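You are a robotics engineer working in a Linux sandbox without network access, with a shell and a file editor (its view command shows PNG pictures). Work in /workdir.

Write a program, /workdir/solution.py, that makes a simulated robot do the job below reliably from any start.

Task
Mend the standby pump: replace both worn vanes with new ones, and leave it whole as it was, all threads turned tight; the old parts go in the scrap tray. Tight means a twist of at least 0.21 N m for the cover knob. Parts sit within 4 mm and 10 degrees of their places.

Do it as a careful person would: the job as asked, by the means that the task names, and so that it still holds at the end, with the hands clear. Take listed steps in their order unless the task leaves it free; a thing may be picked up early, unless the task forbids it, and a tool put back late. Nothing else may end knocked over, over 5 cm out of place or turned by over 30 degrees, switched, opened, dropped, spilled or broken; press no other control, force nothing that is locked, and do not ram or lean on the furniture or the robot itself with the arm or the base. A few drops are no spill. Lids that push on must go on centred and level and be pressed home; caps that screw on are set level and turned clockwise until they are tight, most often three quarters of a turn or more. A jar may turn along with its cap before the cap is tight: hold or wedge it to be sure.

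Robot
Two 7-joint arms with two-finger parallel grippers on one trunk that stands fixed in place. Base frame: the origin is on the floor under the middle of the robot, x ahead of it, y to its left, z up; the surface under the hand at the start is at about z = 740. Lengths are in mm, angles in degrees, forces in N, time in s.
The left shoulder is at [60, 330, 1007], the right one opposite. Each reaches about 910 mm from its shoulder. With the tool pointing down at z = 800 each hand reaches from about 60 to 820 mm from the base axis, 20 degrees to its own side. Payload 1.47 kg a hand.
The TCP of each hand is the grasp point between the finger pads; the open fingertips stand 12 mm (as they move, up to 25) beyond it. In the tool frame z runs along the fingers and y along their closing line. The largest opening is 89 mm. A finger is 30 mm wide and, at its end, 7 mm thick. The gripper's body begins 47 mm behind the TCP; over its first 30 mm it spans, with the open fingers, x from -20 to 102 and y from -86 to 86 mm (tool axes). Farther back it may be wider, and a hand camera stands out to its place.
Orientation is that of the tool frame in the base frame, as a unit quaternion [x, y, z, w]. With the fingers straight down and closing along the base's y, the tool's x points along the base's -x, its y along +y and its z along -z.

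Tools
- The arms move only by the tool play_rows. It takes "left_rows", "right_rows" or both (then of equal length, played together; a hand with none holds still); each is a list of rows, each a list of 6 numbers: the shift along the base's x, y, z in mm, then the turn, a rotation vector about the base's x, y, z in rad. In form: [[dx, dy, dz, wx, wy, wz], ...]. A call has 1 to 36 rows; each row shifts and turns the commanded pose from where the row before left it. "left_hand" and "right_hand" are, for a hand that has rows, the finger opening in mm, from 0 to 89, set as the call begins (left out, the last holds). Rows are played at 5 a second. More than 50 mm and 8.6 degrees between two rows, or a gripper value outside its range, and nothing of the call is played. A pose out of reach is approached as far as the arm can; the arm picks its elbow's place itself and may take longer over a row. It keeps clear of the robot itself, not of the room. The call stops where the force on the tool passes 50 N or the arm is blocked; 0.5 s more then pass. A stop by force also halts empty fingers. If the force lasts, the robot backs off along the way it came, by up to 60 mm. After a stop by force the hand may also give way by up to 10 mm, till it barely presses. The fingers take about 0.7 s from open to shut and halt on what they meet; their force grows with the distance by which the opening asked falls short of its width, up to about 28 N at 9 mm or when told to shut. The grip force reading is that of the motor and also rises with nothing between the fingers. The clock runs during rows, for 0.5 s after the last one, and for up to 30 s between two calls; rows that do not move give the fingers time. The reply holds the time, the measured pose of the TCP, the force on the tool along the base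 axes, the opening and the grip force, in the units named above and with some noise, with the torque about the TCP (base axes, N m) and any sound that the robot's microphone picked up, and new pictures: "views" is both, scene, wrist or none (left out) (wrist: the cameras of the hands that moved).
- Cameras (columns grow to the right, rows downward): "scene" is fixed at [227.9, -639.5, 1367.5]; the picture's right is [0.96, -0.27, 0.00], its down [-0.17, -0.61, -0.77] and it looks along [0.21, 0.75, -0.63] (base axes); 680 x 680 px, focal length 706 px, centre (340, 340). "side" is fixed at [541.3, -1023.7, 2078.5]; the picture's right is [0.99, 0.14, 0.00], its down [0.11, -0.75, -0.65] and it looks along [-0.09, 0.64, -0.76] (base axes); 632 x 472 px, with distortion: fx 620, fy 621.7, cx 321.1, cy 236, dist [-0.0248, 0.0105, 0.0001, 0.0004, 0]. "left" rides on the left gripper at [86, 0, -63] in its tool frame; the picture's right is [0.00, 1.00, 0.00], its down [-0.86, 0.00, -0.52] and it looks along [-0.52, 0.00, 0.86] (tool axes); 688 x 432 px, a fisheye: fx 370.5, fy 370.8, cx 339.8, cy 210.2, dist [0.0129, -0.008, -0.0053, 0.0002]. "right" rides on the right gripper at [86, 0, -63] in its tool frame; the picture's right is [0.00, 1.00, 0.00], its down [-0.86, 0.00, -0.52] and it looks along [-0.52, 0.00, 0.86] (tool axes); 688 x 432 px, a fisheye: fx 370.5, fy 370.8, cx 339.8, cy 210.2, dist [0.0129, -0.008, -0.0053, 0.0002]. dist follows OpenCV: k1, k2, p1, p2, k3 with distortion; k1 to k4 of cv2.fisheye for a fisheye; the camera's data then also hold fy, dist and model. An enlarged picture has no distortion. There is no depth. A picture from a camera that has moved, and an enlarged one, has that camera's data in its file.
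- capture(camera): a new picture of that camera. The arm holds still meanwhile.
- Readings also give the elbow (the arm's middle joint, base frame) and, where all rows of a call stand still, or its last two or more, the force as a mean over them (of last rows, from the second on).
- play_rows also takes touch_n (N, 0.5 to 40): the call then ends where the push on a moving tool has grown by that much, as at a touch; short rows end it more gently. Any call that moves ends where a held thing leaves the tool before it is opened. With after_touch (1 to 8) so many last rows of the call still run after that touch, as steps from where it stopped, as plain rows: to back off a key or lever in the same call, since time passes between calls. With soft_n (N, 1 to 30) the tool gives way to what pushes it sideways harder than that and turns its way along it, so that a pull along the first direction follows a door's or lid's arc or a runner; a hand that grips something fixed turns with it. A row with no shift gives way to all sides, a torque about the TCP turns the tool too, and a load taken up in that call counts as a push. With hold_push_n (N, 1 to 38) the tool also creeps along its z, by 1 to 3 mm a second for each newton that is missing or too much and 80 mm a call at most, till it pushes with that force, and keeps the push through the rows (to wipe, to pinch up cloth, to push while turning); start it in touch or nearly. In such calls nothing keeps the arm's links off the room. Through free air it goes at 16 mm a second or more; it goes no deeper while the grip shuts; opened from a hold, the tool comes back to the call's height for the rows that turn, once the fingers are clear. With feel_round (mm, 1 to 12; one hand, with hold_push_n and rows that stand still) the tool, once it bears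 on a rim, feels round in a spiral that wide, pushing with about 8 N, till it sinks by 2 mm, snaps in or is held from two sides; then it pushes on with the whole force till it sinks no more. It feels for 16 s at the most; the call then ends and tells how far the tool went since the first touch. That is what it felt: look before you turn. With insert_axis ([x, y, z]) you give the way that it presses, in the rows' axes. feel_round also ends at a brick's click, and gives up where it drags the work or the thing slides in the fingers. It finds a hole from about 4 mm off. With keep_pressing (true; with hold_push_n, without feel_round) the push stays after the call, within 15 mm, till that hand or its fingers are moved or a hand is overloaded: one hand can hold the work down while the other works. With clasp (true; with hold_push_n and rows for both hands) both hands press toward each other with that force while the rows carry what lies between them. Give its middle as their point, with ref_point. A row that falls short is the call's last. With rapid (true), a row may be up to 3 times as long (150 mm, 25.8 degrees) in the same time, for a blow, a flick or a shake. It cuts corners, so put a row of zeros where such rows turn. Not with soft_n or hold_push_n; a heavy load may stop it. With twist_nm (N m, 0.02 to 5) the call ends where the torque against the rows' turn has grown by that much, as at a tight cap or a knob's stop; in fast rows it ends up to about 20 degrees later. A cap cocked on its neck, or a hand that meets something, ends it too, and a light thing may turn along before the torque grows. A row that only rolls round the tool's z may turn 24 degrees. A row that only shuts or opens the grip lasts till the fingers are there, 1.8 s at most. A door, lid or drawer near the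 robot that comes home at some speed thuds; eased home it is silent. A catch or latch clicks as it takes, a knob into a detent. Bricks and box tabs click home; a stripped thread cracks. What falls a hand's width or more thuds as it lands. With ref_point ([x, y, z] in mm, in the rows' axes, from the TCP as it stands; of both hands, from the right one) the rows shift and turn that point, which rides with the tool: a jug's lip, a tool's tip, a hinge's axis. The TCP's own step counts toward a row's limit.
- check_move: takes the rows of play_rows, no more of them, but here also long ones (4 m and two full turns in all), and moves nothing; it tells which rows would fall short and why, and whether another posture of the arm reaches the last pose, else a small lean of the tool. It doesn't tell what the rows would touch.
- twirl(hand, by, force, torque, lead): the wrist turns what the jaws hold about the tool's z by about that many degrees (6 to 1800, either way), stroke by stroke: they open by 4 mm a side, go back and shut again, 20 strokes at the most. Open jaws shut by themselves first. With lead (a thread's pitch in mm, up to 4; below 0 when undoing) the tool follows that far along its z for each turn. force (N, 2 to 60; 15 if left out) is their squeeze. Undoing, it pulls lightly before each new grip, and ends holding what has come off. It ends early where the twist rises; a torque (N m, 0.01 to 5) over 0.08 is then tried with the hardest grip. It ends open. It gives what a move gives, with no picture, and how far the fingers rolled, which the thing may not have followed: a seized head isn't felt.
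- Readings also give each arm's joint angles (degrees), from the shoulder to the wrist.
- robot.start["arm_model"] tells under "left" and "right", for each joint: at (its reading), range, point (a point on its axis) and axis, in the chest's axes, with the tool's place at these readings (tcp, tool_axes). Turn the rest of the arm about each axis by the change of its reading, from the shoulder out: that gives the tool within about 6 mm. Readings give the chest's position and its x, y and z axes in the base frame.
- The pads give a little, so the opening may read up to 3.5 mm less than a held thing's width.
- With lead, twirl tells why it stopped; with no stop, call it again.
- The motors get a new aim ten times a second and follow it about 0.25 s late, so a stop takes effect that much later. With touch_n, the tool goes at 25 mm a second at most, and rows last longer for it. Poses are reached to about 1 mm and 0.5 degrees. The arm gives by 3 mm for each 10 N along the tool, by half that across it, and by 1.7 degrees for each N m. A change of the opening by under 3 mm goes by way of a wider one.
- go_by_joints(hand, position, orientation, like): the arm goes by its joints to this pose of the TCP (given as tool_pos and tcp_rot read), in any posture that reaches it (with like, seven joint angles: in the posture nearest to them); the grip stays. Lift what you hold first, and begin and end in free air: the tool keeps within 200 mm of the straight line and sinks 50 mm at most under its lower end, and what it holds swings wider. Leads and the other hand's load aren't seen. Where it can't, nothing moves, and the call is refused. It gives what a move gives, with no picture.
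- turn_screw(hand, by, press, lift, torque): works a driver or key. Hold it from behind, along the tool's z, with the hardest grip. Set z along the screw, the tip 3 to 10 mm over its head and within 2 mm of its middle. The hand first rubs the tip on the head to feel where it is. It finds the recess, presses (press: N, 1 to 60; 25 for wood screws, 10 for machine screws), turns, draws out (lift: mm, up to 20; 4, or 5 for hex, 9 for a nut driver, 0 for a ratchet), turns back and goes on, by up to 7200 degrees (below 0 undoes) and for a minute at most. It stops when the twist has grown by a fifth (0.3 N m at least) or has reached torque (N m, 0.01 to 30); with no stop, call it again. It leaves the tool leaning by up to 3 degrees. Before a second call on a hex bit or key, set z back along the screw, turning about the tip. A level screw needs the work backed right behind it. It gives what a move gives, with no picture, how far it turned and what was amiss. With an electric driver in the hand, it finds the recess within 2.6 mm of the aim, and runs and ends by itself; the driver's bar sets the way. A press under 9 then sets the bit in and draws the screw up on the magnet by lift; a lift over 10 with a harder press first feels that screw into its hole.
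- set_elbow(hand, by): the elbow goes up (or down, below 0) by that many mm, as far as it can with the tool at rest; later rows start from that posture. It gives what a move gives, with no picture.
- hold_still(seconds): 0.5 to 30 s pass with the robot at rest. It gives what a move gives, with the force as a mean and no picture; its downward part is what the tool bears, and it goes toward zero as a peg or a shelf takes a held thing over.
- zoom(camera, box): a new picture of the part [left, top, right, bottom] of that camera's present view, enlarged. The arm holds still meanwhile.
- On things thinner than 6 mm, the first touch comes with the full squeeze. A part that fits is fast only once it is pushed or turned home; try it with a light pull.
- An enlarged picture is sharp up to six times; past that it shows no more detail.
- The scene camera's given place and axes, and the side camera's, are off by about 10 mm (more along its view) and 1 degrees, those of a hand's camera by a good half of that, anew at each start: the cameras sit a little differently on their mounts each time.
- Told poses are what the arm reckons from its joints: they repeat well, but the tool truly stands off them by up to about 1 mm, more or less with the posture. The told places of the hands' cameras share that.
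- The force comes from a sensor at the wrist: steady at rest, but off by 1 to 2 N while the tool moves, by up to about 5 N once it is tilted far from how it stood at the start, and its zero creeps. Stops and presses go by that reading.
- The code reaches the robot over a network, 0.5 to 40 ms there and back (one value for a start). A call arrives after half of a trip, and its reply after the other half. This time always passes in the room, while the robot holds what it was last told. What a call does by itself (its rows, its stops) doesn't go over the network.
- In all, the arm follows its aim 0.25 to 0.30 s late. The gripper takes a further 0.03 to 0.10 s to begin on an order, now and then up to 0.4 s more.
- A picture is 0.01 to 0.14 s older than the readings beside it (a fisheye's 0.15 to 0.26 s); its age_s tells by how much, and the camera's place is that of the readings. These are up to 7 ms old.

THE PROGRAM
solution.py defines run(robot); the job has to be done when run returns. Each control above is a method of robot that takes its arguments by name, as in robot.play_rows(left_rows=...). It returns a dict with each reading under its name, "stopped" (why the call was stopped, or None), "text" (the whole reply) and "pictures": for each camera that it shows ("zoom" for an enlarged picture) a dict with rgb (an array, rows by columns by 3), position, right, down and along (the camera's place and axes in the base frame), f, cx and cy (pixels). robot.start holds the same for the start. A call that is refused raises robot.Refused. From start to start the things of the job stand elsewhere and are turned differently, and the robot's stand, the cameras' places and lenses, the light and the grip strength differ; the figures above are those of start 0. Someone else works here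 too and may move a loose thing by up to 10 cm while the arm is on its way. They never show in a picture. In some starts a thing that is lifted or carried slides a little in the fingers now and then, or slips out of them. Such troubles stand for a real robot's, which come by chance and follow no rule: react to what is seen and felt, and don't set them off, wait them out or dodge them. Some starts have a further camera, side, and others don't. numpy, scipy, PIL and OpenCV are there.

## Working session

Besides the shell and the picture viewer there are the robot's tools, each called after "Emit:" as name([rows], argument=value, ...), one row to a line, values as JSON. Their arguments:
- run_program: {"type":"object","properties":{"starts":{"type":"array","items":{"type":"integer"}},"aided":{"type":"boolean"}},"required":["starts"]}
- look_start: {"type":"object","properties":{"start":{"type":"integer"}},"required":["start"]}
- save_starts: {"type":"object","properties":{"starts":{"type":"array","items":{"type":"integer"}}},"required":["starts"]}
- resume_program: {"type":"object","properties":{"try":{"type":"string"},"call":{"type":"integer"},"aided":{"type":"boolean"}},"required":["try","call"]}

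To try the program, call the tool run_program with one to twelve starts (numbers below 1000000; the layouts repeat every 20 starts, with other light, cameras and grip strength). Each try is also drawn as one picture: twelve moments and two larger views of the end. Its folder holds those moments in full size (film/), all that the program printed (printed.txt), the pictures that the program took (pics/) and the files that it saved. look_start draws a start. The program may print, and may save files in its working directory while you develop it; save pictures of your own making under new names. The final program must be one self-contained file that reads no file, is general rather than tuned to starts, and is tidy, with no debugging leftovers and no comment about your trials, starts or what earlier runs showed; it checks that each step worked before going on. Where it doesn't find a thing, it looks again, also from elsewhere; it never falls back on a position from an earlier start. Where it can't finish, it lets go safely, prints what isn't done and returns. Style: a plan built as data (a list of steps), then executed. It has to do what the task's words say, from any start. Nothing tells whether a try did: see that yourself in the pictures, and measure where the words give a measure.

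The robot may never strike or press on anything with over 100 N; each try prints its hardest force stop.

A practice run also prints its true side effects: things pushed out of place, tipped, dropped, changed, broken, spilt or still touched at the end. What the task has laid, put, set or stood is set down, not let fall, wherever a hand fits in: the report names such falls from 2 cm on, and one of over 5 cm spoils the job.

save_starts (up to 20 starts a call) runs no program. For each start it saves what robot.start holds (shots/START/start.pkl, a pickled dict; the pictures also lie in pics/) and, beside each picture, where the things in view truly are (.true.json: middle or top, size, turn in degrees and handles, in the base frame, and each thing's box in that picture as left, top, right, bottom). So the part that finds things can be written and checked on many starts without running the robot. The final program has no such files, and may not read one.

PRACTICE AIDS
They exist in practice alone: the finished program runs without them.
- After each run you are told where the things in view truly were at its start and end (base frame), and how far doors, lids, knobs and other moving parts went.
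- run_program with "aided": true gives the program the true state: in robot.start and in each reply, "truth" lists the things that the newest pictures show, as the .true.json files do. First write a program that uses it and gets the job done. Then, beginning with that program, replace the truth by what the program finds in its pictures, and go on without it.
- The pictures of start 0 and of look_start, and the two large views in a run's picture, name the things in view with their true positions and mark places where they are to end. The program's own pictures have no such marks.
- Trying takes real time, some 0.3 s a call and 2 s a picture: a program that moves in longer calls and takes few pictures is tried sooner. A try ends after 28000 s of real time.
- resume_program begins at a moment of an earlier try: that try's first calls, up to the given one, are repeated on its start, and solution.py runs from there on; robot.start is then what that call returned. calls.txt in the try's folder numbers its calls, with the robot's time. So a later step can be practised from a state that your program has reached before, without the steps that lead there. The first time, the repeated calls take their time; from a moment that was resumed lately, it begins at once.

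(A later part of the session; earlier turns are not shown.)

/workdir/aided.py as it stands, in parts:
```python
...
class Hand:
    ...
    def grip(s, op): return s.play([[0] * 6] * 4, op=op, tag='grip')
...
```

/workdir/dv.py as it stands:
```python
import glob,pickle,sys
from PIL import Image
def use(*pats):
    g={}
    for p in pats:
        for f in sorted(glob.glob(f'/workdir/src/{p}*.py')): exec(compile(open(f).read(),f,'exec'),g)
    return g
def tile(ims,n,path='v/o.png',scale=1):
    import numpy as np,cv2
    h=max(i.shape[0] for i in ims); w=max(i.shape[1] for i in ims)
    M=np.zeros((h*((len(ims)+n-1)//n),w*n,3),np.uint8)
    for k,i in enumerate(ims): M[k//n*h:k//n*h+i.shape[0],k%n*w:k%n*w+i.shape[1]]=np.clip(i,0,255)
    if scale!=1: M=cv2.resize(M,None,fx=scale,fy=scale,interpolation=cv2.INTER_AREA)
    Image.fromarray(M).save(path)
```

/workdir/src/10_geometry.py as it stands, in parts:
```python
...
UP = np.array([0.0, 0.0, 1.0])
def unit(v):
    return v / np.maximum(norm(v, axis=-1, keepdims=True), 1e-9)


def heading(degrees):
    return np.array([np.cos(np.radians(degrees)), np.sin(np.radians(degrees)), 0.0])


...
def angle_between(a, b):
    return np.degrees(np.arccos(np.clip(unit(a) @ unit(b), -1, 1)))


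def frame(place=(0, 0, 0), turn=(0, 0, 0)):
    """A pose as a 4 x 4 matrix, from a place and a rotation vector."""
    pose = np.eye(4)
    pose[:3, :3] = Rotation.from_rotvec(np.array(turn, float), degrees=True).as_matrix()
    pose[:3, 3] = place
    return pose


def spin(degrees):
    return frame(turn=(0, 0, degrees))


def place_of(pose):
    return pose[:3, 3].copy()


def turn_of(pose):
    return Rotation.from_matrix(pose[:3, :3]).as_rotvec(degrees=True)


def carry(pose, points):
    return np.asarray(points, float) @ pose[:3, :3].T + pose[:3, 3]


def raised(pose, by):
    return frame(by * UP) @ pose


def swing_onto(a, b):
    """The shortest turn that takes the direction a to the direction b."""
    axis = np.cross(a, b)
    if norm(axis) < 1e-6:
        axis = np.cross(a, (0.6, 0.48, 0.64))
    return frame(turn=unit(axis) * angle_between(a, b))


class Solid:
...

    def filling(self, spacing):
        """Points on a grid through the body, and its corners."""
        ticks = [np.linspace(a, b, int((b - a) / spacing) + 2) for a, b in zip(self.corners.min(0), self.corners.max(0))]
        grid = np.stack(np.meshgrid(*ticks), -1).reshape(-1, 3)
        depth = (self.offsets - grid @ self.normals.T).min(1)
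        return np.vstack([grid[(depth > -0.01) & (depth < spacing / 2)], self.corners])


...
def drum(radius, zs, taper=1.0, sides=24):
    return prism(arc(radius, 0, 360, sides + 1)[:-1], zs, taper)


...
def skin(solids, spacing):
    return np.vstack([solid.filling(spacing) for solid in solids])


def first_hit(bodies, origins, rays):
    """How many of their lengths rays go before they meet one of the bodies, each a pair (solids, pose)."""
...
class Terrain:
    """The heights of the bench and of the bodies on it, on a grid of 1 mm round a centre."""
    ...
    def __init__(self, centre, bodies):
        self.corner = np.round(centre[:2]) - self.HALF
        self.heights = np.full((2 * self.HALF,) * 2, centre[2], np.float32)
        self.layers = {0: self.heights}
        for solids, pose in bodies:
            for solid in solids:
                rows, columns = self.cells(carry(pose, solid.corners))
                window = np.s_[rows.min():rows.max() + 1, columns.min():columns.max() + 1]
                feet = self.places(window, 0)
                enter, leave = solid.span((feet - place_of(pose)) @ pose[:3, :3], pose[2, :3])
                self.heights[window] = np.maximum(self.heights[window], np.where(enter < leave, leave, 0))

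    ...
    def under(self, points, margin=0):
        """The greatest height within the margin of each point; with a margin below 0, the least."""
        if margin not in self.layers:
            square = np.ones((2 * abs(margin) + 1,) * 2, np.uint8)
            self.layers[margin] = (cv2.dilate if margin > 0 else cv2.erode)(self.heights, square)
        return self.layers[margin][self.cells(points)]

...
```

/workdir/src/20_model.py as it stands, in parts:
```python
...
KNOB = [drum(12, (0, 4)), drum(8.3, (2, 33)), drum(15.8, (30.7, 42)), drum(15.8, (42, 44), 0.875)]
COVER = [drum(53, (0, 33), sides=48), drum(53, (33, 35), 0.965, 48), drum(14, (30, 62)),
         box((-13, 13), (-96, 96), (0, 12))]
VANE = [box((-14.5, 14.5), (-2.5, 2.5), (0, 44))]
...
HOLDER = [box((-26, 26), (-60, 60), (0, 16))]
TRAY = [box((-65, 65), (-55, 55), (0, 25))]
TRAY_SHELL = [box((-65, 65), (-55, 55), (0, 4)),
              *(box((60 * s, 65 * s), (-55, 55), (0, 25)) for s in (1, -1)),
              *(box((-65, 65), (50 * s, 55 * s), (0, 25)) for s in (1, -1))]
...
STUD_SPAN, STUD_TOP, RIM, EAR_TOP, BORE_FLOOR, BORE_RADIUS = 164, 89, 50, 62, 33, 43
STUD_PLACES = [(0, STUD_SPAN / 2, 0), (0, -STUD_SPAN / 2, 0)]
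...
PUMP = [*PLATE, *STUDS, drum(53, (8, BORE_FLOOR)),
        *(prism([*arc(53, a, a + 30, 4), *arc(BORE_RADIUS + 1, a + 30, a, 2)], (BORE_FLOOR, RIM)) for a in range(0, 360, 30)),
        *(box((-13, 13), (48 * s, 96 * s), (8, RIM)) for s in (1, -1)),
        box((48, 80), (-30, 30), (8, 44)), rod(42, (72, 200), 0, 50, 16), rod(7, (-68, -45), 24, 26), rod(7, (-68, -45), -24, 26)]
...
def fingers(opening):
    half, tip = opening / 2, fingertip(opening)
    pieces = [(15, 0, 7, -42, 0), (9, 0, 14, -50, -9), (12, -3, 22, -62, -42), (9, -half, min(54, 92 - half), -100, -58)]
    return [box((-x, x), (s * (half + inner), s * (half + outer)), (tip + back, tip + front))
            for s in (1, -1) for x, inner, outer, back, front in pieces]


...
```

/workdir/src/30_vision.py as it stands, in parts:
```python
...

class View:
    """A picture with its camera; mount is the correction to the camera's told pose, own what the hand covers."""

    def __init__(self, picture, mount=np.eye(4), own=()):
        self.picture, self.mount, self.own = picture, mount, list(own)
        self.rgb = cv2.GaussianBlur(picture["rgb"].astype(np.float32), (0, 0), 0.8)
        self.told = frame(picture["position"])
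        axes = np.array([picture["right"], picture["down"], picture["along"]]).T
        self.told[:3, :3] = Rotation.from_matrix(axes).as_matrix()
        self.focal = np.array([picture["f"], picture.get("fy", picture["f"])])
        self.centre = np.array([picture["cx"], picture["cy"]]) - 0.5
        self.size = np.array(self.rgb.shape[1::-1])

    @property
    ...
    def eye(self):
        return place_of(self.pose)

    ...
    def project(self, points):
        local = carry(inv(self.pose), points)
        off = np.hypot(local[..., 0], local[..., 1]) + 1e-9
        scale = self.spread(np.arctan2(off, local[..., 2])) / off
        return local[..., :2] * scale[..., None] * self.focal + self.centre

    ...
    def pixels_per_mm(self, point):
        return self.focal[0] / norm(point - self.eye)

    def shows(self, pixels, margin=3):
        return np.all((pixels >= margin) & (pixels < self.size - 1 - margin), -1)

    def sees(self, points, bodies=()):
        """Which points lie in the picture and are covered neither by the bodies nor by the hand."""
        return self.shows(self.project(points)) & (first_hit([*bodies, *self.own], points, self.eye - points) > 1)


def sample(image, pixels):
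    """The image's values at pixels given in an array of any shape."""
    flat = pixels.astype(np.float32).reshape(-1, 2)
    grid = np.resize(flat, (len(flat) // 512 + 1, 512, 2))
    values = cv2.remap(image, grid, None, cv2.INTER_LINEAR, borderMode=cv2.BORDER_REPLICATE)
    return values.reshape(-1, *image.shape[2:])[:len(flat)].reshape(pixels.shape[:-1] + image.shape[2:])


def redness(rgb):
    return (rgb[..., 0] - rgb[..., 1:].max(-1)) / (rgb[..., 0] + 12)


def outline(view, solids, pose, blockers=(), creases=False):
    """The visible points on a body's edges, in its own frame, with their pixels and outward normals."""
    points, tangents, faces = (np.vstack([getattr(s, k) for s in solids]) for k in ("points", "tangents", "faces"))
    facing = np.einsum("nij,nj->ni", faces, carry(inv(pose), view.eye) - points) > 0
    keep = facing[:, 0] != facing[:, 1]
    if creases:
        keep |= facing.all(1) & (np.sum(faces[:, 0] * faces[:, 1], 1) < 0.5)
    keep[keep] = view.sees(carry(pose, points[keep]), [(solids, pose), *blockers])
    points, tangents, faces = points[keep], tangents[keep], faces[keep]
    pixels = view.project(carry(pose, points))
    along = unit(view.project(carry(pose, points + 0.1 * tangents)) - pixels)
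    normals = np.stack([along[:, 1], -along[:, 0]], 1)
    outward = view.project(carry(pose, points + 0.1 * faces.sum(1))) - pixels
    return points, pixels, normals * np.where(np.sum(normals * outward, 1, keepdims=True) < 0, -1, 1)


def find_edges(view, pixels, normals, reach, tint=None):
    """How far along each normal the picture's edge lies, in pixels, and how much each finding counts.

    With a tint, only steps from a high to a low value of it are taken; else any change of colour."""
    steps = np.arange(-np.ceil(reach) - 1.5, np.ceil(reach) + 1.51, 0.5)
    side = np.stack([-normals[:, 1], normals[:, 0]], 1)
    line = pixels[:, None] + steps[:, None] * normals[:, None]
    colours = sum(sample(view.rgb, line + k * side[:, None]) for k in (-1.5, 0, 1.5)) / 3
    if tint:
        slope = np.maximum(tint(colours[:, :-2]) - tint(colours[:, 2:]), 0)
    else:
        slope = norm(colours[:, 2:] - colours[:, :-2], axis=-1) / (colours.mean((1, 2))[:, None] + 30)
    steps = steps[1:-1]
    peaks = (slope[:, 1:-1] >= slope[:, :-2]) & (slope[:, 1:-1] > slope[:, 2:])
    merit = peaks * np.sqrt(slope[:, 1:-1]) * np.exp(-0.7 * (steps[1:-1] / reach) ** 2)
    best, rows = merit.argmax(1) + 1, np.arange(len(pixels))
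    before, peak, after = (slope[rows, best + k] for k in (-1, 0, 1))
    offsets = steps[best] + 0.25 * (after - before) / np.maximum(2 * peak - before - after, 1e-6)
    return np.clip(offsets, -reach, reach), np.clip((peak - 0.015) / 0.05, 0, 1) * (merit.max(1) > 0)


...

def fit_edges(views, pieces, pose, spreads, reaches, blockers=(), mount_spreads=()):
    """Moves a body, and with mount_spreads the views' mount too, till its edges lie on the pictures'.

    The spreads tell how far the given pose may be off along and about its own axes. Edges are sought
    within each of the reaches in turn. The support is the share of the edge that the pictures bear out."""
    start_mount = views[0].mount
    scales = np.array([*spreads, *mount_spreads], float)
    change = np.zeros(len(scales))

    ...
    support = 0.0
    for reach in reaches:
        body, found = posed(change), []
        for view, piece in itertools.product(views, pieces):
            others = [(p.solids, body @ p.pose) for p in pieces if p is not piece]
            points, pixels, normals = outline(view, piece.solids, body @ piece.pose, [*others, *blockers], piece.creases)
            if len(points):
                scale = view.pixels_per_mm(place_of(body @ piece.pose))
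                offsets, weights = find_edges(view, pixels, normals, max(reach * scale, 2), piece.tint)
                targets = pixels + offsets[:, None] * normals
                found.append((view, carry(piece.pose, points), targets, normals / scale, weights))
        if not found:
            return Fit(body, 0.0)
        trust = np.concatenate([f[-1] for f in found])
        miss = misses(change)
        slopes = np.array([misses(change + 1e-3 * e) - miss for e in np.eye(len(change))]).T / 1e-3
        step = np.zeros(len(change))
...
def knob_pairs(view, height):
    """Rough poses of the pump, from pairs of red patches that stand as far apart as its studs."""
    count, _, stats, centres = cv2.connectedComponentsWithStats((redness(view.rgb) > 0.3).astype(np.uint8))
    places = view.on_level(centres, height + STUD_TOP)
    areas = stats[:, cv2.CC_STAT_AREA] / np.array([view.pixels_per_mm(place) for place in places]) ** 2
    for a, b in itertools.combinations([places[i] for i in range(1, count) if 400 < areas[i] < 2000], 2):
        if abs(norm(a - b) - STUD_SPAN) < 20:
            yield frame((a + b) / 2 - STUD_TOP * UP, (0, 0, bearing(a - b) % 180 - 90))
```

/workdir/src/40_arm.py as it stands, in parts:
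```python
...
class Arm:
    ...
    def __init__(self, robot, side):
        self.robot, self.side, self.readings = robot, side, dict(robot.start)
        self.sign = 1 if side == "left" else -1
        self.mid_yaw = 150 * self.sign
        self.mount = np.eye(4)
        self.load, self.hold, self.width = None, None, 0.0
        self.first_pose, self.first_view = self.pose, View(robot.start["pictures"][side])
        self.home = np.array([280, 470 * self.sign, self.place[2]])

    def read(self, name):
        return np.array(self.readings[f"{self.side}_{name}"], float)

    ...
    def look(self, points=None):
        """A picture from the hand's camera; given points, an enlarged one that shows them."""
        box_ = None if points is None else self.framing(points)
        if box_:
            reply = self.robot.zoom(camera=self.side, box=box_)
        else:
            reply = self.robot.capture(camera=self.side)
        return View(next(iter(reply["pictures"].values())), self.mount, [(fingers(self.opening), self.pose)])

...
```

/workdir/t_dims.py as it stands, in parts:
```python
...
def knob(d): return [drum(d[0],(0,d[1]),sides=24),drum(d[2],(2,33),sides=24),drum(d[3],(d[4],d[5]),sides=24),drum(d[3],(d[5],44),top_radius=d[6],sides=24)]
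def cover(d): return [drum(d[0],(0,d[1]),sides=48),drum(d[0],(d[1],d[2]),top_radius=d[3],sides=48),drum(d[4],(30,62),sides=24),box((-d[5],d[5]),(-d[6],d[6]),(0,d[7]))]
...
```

View /workdir/v/o.png

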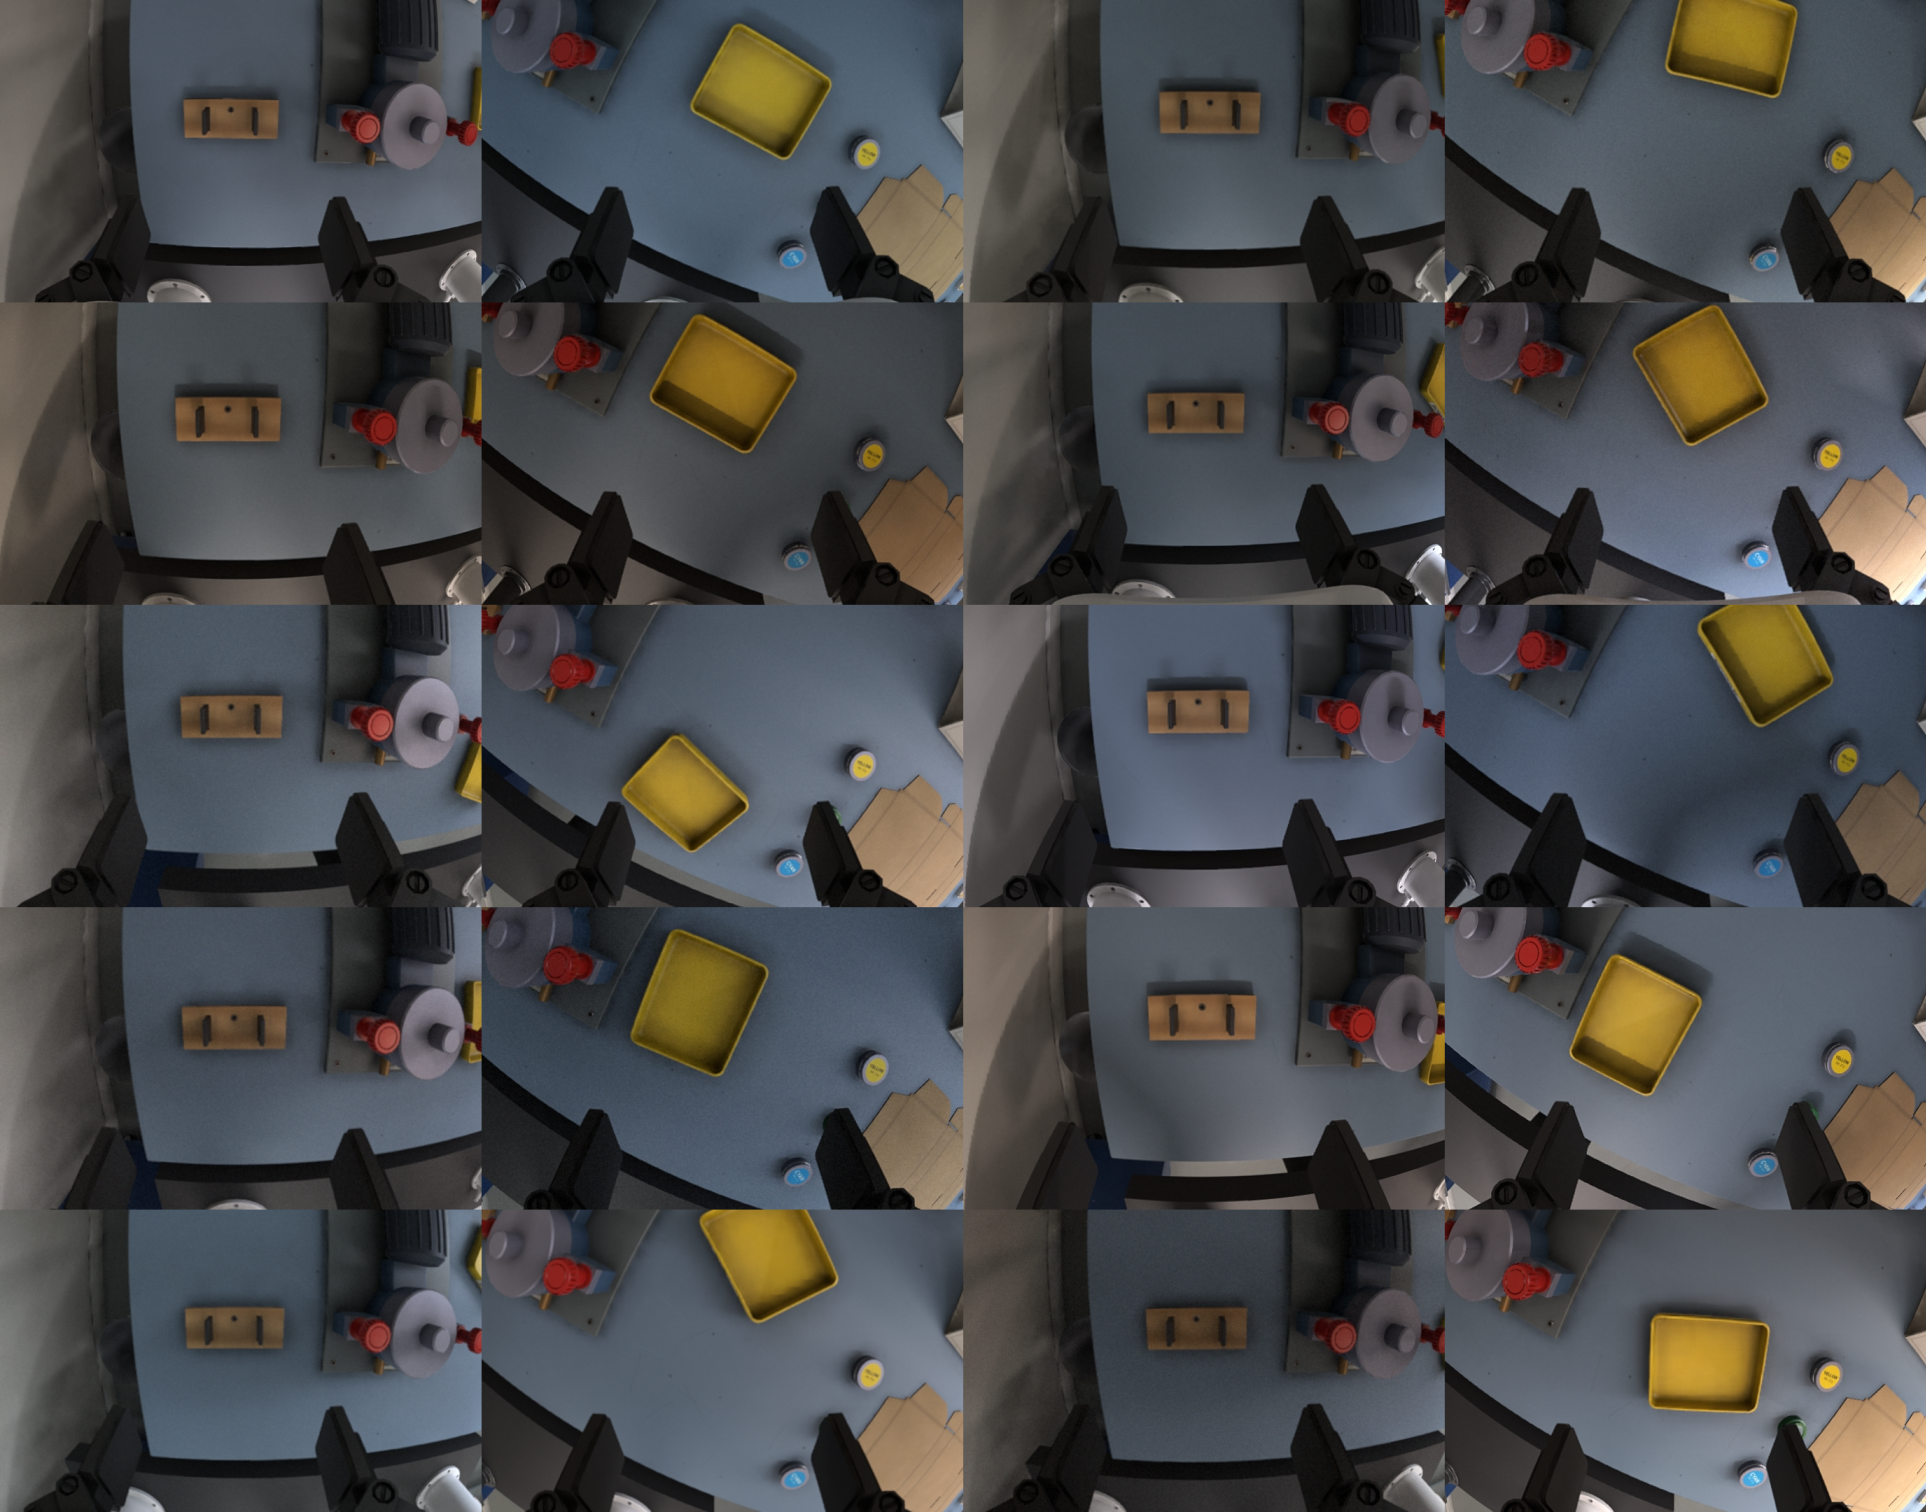

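```bash
cd /workdir
python3 - <<'E'
s=open('src/30_vision.py').read()
s=s.replace('''    """A picture with its camera; mount is the correction to the camera's told pose, own what the hand covers."""

    def __init__(self, picture, mount=np.eye(4), own=()):
        self.picture, self.mount, self.own = picture, mount, list(own)
''','''    """A picture with its camera.

    mount corrects the camera's told pose, bench is the bench top's colour in this camera,
    and own lists the bodies that ride with the camera."""

    def __init__(self, picture, mount=np.eye(4), bench=None, own=()):
        self.picture, self.mount, self.bench, self.own, self.maps = picture, mount, bench, list(own), {}
''')
s=s.replace('''

def sample(image''','''
    def likeness(self, colour):
        """How like the colour each pixel is, from 0 to 1."""
        if colour not in self.maps:
            red, green, blue = np.log((self.rgb + 2) / (self.bench + 2)).transpose(2, 0, 1)
            tones = np.stack([red - green, blue - green, green], -1)
            beyond = np.maximum(np.maximum(colour.low - tones, tones - colour.high), 0) / colour.fade
            self.maps[colour] = np.exp(-np.sum(beyond ** 2, -1)).astype(np.float32)
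        return self.maps[colour]


def sample(image''')
a=s.index('def redness'); b=s.index('def outline')
s=s[:a]+s[b:]
a=s.index('def find_edges'); b=s.index('def fit_edges')
s=s[:a]+'''def find_edges(view, pixels, normals, reach, colour=None):
    """How far along each normal the picture's edge lies, in pixels, and how much each finding counts.

    With a colour, edges count fully only where that colour ends."""
    steps = np.arange(-np.ceil(reach) - 3, np.ceil(reach) + 3.01, 0.5)
    side = np.stack([-normals[:, 1], normals[:, 0]], 1)
    lines = [pixels[:, None] + steps[:, None] * normals[:, None] + k * side[:, None] for k in (-1.5, 0, 1.5)]
    rgb = sample(view.rgb, np.array(lines)).mean(0)
    slope = norm(rgb[:, 2:] - rgb[:, :-2], axis=-1) / (rgb[:, 1:-1].mean(2) + rgb.mean((1, 2))[:, None] + 30) * 2
    before, slope, after, steps = slope[:, 4:-6], slope[:, 5:-5], slope[:, 6:-4], steps[6:-6]
    belief = 1.0 * ((slope >= before) & (slope > after))
    if colour:
        like = sample(view.likeness(colour), np.array(lines)).mean(0)
        belief *= np.clip(0.15 + 3 * (like[:, :-12] - like[:, 12:]), 0.05, 1)
    best = np.arange(len(pixels)), np.argmax(belief * np.sqrt(slope) * np.exp(-0.7 * (steps / reach) ** 2), 1)
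    bend = np.maximum(2 * slope[best] - before[best] - after[best], 1e-6)
    offsets = steps[best[1]] + np.clip(0.25 * (after[best] - before[best]) / bend, -0.25, 0.25)
    return offsets, belief[best] * np.clip((slope[best] - 0.015) / 0.05, 0, 1)


Piece = namedtuple("Piece", "solids pose colour creases", defaults=(None, False))
Fit = namedtuple("Fit", "pose support")


'''+s[b:]
s=s.replace('piece.tint','piece.colour')
s=s.replace('''    count, _, stats, centres = cv2.connectedComponentsWithStats((redness(view.rgb) > 0.3).astype(np.uint8))
''','''    red = view.rgb[..., 1:].max(-1) < 0.7 * view.rgb[..., 0] - 4
    count, _, stats, centres = cv2.connectedComponentsWithStats(red.astype(np.uint8))
''')
s+='''

class Window:
    """A coarse square of a view round a place: how like a colour each cell is, and how far off the known things are."""

    CELLS = 48

    def __init__(self, view, place, width, colour, bodies, level):
        self.eye, self.axes = view.eye, swing_onto(UP, unit(place - view.eye))[:3, :3]
        self.step = width / self.CELLS / norm(place - view.eye)
        ticks = (np.arange(self.CELLS) + 0.5 - self.CELLS / 2) * self.step
        rays = np.array([(a, b, 1) for a in ticks for b in ticks]) @ self.axes.T
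        pixels = view.project(self.eye + rays)
        in_sight = view.shows(pixels) & np.isinf(first_hit(view.own, self.eye, rays))
        bench = (level - self.eye[2]) / np.minimum(rays[:, 2], -1e-3)
        self.depth = in_sight * np.minimum(first_hit(bodies, self.eye, rays), bench)
        self.likeness = in_sight * sample(view.likeness(colour), pixels)

    def gain(self, points):
        """For each set of points, by how many cells of the colour it covers more than of other colours."""
        local = (points - self.eye) @ self.axes
        index = np.clip(local[..., :2] / local[..., 2:] / self.step + self.CELLS / 2, 0, self.CELLS - 1).astype(int)
        cells = index[..., 0] * self.CELLS + index[..., 1]
        covered = np.zeros((len(points), self.CELLS ** 2 + 1), np.float32)
        covered[np.arange(len(points))[:, None], np.where(local[..., 2] < self.depth[cells] + 1, cells, -1)] = 1
        return covered[:, :-1] @ (self.likeness - 0.4)


def patches(kind, views, bodies, terrain, centre, radius, count=5):
    """Places within the radius where the views show a patch of a kind's colour and of about its size."""
    ticks = np.arange(-radius, radius, 5.0)
    grid = np.stack(np.meshgrid(centre[0] + ticks, centre[1] + ticks, 0), -1)[:, :, 0]
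    grid[..., 2] = terrain.under(grid, 2)
    points = np.stack([grid + rise * kind.middle[2] * UP for rise in (0.2, 0.8, 1.5)])
    total, seen = 0, 0
    for view in views:
        scale = kind.size * view.pixels_per_mm(centre)
        like = cv2.resize(view.likeness(kind.colour), None, fx=0.25, fy=0.25, interpolation=cv2.INTER_AREA)
        patchy = cv2.GaussianBlur(like, (0, 0), 0.025 * scale) - cv2.GaussianBlur(like, (0, 0), 0.12 * scale)
        sight = view.sees(points[1] + 8 * UP, bodies) & view.shows(view.project(points))
        total, seen = total + sight * sample(patchy, view.project(points) / 4 - 0.4), seen + sight
    merit = total / (seen + 0.7)
    peaks = (merit == ndimage.maximum_filter(merit, (5, *[int(kind.size / 7)] * 2))) & (merit > 0.05)
    return points[peaks][np.argsort(-merit[peaks])][:count]


def best_cover(kind, views, bodies, terrain, place, random):
    """The pose near a place in which a kind's outline best covers its colour in the views."""
    windows = [Window(view, place, 2 * kind.size, kind.colour, bodies, terrain.level) for view in views]
    body = (skin(kind.solids, kind.size / 27) - kind.middle) * 0.95
    rests = Rotation.from_matrix([swing_onto(up, UP)[:3, :3] for up, _ in kind.stances])
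    turns = Rotation.from_rotvec(random.uniform(0, 360, (700, 1)) * UP, degrees=True) * rests[random.integers(len(rests), size=700)]
    places = np.tile(place, (700, 1))
    for step in range(11):
        noise = 0.74 ** step
        lean = kind.tumbles * (random.random((len(places), 1)) < 0.5) * (1 - UP)
        turns = Rotation.from_rotvec(random.normal(0, 35 * noise, places.shape) * (lean + UP), degrees=True) * turns
        places = places + random.normal(0, kind.size / 7 * noise, places.shape)
        points = places[:, None] + body @ turns.as_matrix().transpose(0, 2, 1)
        sink = terrain.gap(points, -1) - 0.5
        sink = np.where(random.random(len(sink)) < 0.5 * kind.tumbles, np.maximum(sink, 0), sink)
        places, points = places - sink[:, None] * UP, points - sink[:, None, None] * UP
        order = np.argsort(-sum(window.gain(points) for window in windows))
        best = frame(places[order[0]], turns[order[0]].as_rotvec(degrees=True))
        chosen = np.repeat(order[:30], 8)
        places, turns = places[chosen], turns[chosen]
    return best @ frame(-kind.middle)


def refit(kind, pose, views, bodies, spreads, reaches=(5, 3, 1.5, 1), axes=None):
    """Fits a part's edges; the spreads are along and about the given axes, else level ones through its middle."""
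    axes = frame(carry(pose, kind.middle)) if axes is None else axes
    piece = Piece(kind.solids, inv(axes) @ pose, kind.colour)
    fit = fit_edges(views, [piece], axes, spreads, reaches, bodies)
    return Fit(fit.pose @ piece.pose, fit.support)


def polish(kind, pose, views, bodies, terrain):
    """Fits a part's edges freely, and then as lying flat on what is under it if the pictures allow that."""
    tilt = 10 if kind.tumbles else 0.01
    fit = refit(kind, pose, views, bodies, (6, 6, 5, tilt, tilt, 10), (0.05 * kind.size + 3, 4, 2.5, 1.5, 1))
    up = fit.pose[2, :3]
    nearest = min((stance for stance, _ in kind.stances), key=lambda stance: angle_between(stance, up))
    if angle_between(nearest, up) < 12:
        middle = frame(carry(fit.pose, kind.middle))
        level = middle @ swing_onto(fit.pose[:3, :3] @ nearest, UP) @ inv(middle) @ fit.pose
        gap = terrain.gap(carry(level, kind.skin), -2)
        level = refit(kind, raised(level, -gap * (abs(gap) < 4)), views, bodies, (3, 3, 0.3, 0.01, 0.01, 5), (3, 1.5, 1))
        if level.support > fit.support - 0.05:
            return level
    return fit


def search(kind, views, bodies, terrain, centre, radius):
    """The best fit of a kind of part anywhere within the radius of a centre."""
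    random = np.random.default_rng(0)
    best = Fit(None, 0.0)
    for place in patches(kind, views, bodies, terrain, centre, radius):
        near = [view for view in views if view.shows(view.project(place))]
        for _ in range(2):
            fit = polish(kind, best_cover(kind, near, bodies, terrain, place, random), near, bodies, terrain)
            best = max(best, fit, key=lambda f: f.support)
        if best.support > SURE:
            break
    return best
'''
s=s.replace('''class View:''','''SURE, LIKELY = 0.7, 0.42


class View:''',1)
open('src/30_vision.py','w').write(s)
s=open('src/10_geometry.py').read()
s=s.replace("self.corner = np.round(centre[:2]) - self.HALF","self.corner, self.level = np.round(centre[:2]) - self.HALF, centre[2]")
s=s.replace('''    def filling(self, spacing):
        """Points on a grid through the body, and its corners."""
''','''    def depth(self, points):
        """How far inside the body points lie."""
        return (self.offsets - points @ self.normals.T).min(-1)

    def surface(self, spacing):
        """The points of a grid that lie just under the body's faces, and its corners."""
''').replace("depth = (self.offsets - grid @ self.normals.T).min(1)","depth = self.depth(grid)").replace("solid.filling(","solid.surface(").replace("depth < spacing / 2","depth < 0.8 * spacing")
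open('src/10_geometry.py','w').write(s)
s=open('src/40_arm.py').read()
s=s.replace("        self.mount = np.eye(4)\n","        self.mount, self.bench = np.eye(4), None\n").replace("self.mount, [(fingers","self.mount, self.bench, [(fingers")
open('src/40_arm.py','w').write(s)
E
cat > src/25_kinds.py <<'E'
# ---------------------------------------------------------------- kinds of things

# Ranges of log(red / green), log(blue / green) and log(green), each less that of the bench top.
Colour = namedtuple("Colour", "low high fade")
BENCH = Colour((-0.05, -0.07, -0.8), (0.05, 0.07, 0.7), (0.04, 0.05, 0.2))
RED = Colour((0.9, -0.35, -3), (3, 0.2, 1), (0.45, 0.12, 1))
VIOLET = Colour((0.13, -0.06, -0.7), (0.2, 0.03, 0.8), (0.05, 0.04, 0.3))
BLACK = Colour((0.05, -0.35, -4), (0.35, 0.05, -1.2), (0.15, 0.15, 0.5))
BROWN = Colour((0.58, -0.9, -1.6), (0.9, -0.42, 0.4), (0.14, 0.12, 0.4))
WOOD = Colour((0.34, -0.6, -0.9), (0.48, -0.44, 0.5), (0.12, 0.15, 0.4))
YELLOW = Colour((0.2, -4, -0.9), (0.5, -0.8, 1.2), (0.15, 0.22, 0.4))

DOWN = frame(turn=(0, 180, 0))
Grip = namedtuple("Grip", "pose width cost")


class Kind:
    """A shape and its colour. Its stances are the directions that point up when it rests, each with
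    the cost of leaving it so; its grips are the tool's poses in its frame for working with it."""

    def __init__(self, solids, colour, stances=((UP, 0),), grips=(), handle=None, closings=(), shell=None):
        self.solids, self.shell, self.colour, self.stances = solids, shell or solids, colour, stances
        self.grips, self.handle, self.closings, self.tumbles = grips, handle, closings, bool(grips)
        self.skin = skin(solids, 4)
        self.middle = (self.skin.min(0) + self.skin.max(0)) / 2
        self.size = 2 * norm(self.skin - self.middle, axis=1).max()

    def resting(self, up, place, yaw):
        """Its pose with the given direction up, its middle over the place and its lowest point level with it."""
        pose = spin(yaw) @ swing_onto(up, UP) @ frame(-self.middle)
        return frame(place - carry(pose, self.skin)[:, 2].min() * UP) @ pose


def top_grips(place, width, spins, costs=(0,)):
    return [Grip(spin(a) @ frame(place) @ spin(180 * k) @ DOWN, width, cost) for a in spins for k, cost in enumerate(costs)]


def vane_kind(colour):
    over = frame((0, 0, 44), (180, 0, 0))
    grips = top_grips((12, 0, 49), 5, (0, 180), (0, 300))
    grips += [grip._replace(pose=over @ grip.pose) for grip in grips]
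    stances = [(s * np.eye(3)[axis], cost) for axis, cost in ((2, 0), (1, 400), (0, 600)) for s in (1, -1)]
    return Kind(VANE, colour, stances, grips, VANE[0], list(np.eye(3)))


ROUND = [heading(a) for a in range(0, 360, 15)]
KNOB_KIND = Kind(KNOB, RED, [(UP, 0), *((unit(d - 0.125 * UP), 400) for d in ROUND), (-UP, 2000)],
                 top_grips((0, 0, 52), 31.6, range(0, 360, 15)), KNOB[2], [*ROUND[:12]])
COVER_KIND = Kind(COVER, VIOLET, grips=top_grips((0, 0, 66), 28, (0, 180)), handle=drum(14, (38, 62)), closings=ROUND[:12])
NEW_VANE, WORN_VANE = vane_kind(BLACK), vane_kind(BROWN)
HOLDER_KIND, TRAY_KIND = Kind(HOLDER, WOOD), Kind(TRAY, YELLOW, shell=TRAY_SHELL)
E
sed -i '/^DOWN = frame/d' src/40_arm.py
cat > t_srch.py <<'E'
from dv import *
g=use('00','10','2','30'); globals().update(g)
import time
np.set_printoptions(precision=2,suppress=True,linewidth=200)
def draw(v,solids,pose,blockers=(),z=2,crop=None,im=None,col=(0,255,0)):
    if im is None: im=cv2.resize((255*(v.picture['rgb']/255.)**.7).astype(np.uint8),None,fx=z,fy=z,interpolation=cv2.INTER_CUBIC)
    _,px,_=outline(v,solids,pose,blockers,True)
    for u in (px+.5)*z-.5: cv2.circle(im,(int(round(u[0]*16)),int(round(u[1]*16))),10,col,-1,cv2.LINE_AA,4)
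    if crop:
        c=(v.project(carry(pose,solids[0].corners.mean(0)))*z).astype(int); lo=np.clip(c-crop,0,np.array(im.shape[1::-1])-2*crop).clip(0); im=im[lo[1]:lo[1]+2*crop,lo[0]:lo[0]+2*crop]
    return im
def bench_of(views,pump):
    ring=carry(pump,[r*d for r in(140,180,220) for d in ROUND])
    return np.median(np.vstack([sample(v.rgb,v.project(ring[v.sees(ring,[(PUMP,pump)])])) for v in views]),0)
def load(s):
    o=pickle.load(open(f'runs/014_start{s}/survey.pkl','rb')); V={}
    for side in('left','right'):
        m=o[side+'_fit'][1]; L=o[side]+([o['holder'],o['front']] if side=='left' else [o['tray']])
        V[side]=[View(p,m,None,[(fingers(89),t)]) for p,t in L]
        b=bench_of(V[side],o[side+'_fit'][0])
        for v in V[side]: v.bench=b
    return o,V
if __name__=='__main__':
  for s in [2,3,4,5,6,7,11,12,14,19]:
    o,V=load(s); tr=[t for t in o['truth'] if t['name']=='scrap tray'][0]; P0=[t for t in o['truth'] if t['name']=='pump cover'][0]['centre']
    for side,kind in(('left',HOLDER_KIND),('right',TRAY_KIND)):
        views=V[side][:6]; P=o[side+'_fit'][0]
        for v in views: v.mount=np.eye(4)
        knobs=[Piece(KNOB,frame(np.array(p)+EAR_TOP*UP),RED) for p in STUD_PLACES]; cover=[Piece(COVER,frame(RIM*UP),VIOLET)]
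        f=fit_edges(views,knobs,frame((8,-8,0))@P,[12,12,10,.01,.01,3],(20,12,7,4,2.5),mount_spreads=[7,7,15,1,1,1])
        f=fit_edges(views,knobs+cover,f.pose,[10,10,10,.01,.01,3],(2.5,1.5,1),mount_spreads=[6,6,6,1,1,1]); P=f.pose
        bodies=[(PUMP,P)]+[(p.solids,P@p.pose) for p in knobs+cover]; T=Terrain(place_of(P),bodies); t=time.time()
        r=search(kind,views,bodies,T,place_of(P),400)
        want=np.array(P0)+(-10,220,0) if side=='left' else tr.get('top',tr.get('centre'))
        print(s,side[0],place_of(P)-[*P0[:2],740],'%.2f %.2f'%(turn_of(P)[2],f.support),'|',r.pose is not None and (place_of(r.pose)-[*want[:2],740],round((turn_of(r.pose)[2]-(0 if side=='left' else tr['yaw'])+90)%180-90,1)),'%.2f %.1fs'%(r.support,time.time()-t))
E
python3 t_srch.py
```

```text
2 l [ 1.   -0.52 -2.57] 0.32 0.57 | (array([-0.69,  2.1 , -6.38]), np.float64(0.4)) 0.40 11.5s
2 r [ 0.13 -0.38 -1.9 ] -0.43 0.57 | (array([  0.04, -11.48, -10.61]), np.float64(-0.7)) 0.49 7.0s
3 l [ 0.15 -0.54 -1.72] 0.20 0.54 | (array([-0.49,  1.97, -5.87]), np.float64(0.1)) 0.42 11.7s
3 r [ 0.15  0.56 -0.9 ] 0.38 0.56 | (array([ 2.47, -2.32, -0.95]), np.float64(0.4)) 0.53 7.3s
4 l [-0.19 -0.35 -1.9 ] 0.22 0.56 | (array([-1.  ,  2.75, -6.2 ]), np.float64(-0.3)) 0.35 11.3s
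4 r [-0.11 -0.1  -1.58] -0.53 0.57 | (array([-1.66, -3.43, -1.44]), np.float64(-0.7)) 0.44 8.9s
5 l [ 0.94  0.41 -1.8 ] 0.66 0.55 | (array([-0.94,  4.39, -6.82]), np.float64(0.4)) 0.37 10.8s
5 r [ 0.61 -0.61 -0.78] 0.36 0.52 | (array([  3.88, -10.2 , -13.94]), np.float64(0.7)) 0.30 8.1s
6 l [ 0.34 -0.26 -1.65] -0.22 0.56 | (array([ 0.75,  2.67, -5.91]), np.float64(-0.2)) 0.32 12.6s
6 r [-0.04 -0.95 -1.42] -0.37 0.56 | (array([-4.75, -7.77, -8.3 ]), np.float64(-0.5)) 0.33 7.3s
7 l [ 0.69  0.75 -2.15] 0.28 0.60 | (array([-0.37,  4.31, -6.7 ]), np.float64(0.2)) 0.39 13.0s
7 r [-0.    0.24 -1.51] -0.27 0.59 | (array([ 1.11, -4.92, -5.66]), np.float64(-0.5)) 0.45 5.7s
11 l [-0.22  0.33 -1.96] -0.10 0.52 | (array([-0.24,  3.08, -5.14]), np.float64(-0.1)) 0.36 12.3s
11 r [ 0.02  0.07 -1.83] -0.55 0.49 | (array([-1.61, -4.88, -8.79]), np.float64(-1.8)) 0.26 5.4s
12 l [-0.75  0.67 -0.21] 0.07 0.62 | (array([-0.7 ,  4.94, -5.36]), np.float64(-0.2)) 0.39 11.0s
12 r [ 0.03  0.65 -1.23] -0.03 0.54 | (array([ 1.3 , -5.06, -6.37]), np.float64(-0.0)) 0.45 4.5s
14 l [ 1.37  0.18 -2.06] 0.18 0.52 | (array([ 0.39,  3.56, -6.36]), np.float64(0.3)) 0.43 13.8s
14 r [-0.09  0.24 -1.38] 0.19 0.56 | (array([  2.73,  -7.01, -10.31]), np.float64(0.3)) 0.21 6.9s
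19 l [ 0.56  1.26 -2.38] 0.39 0.52 | (array([-1.22,  4.7 , -6.57]), np.float64(0.6)) 0.38 6.6s
19 r [ 1.51  0.34 -1.32] -0.42 0.56 | (array([-0.06, -5.68, -7.34]), np.float64(-0.3)) 0.37 6.9s
```

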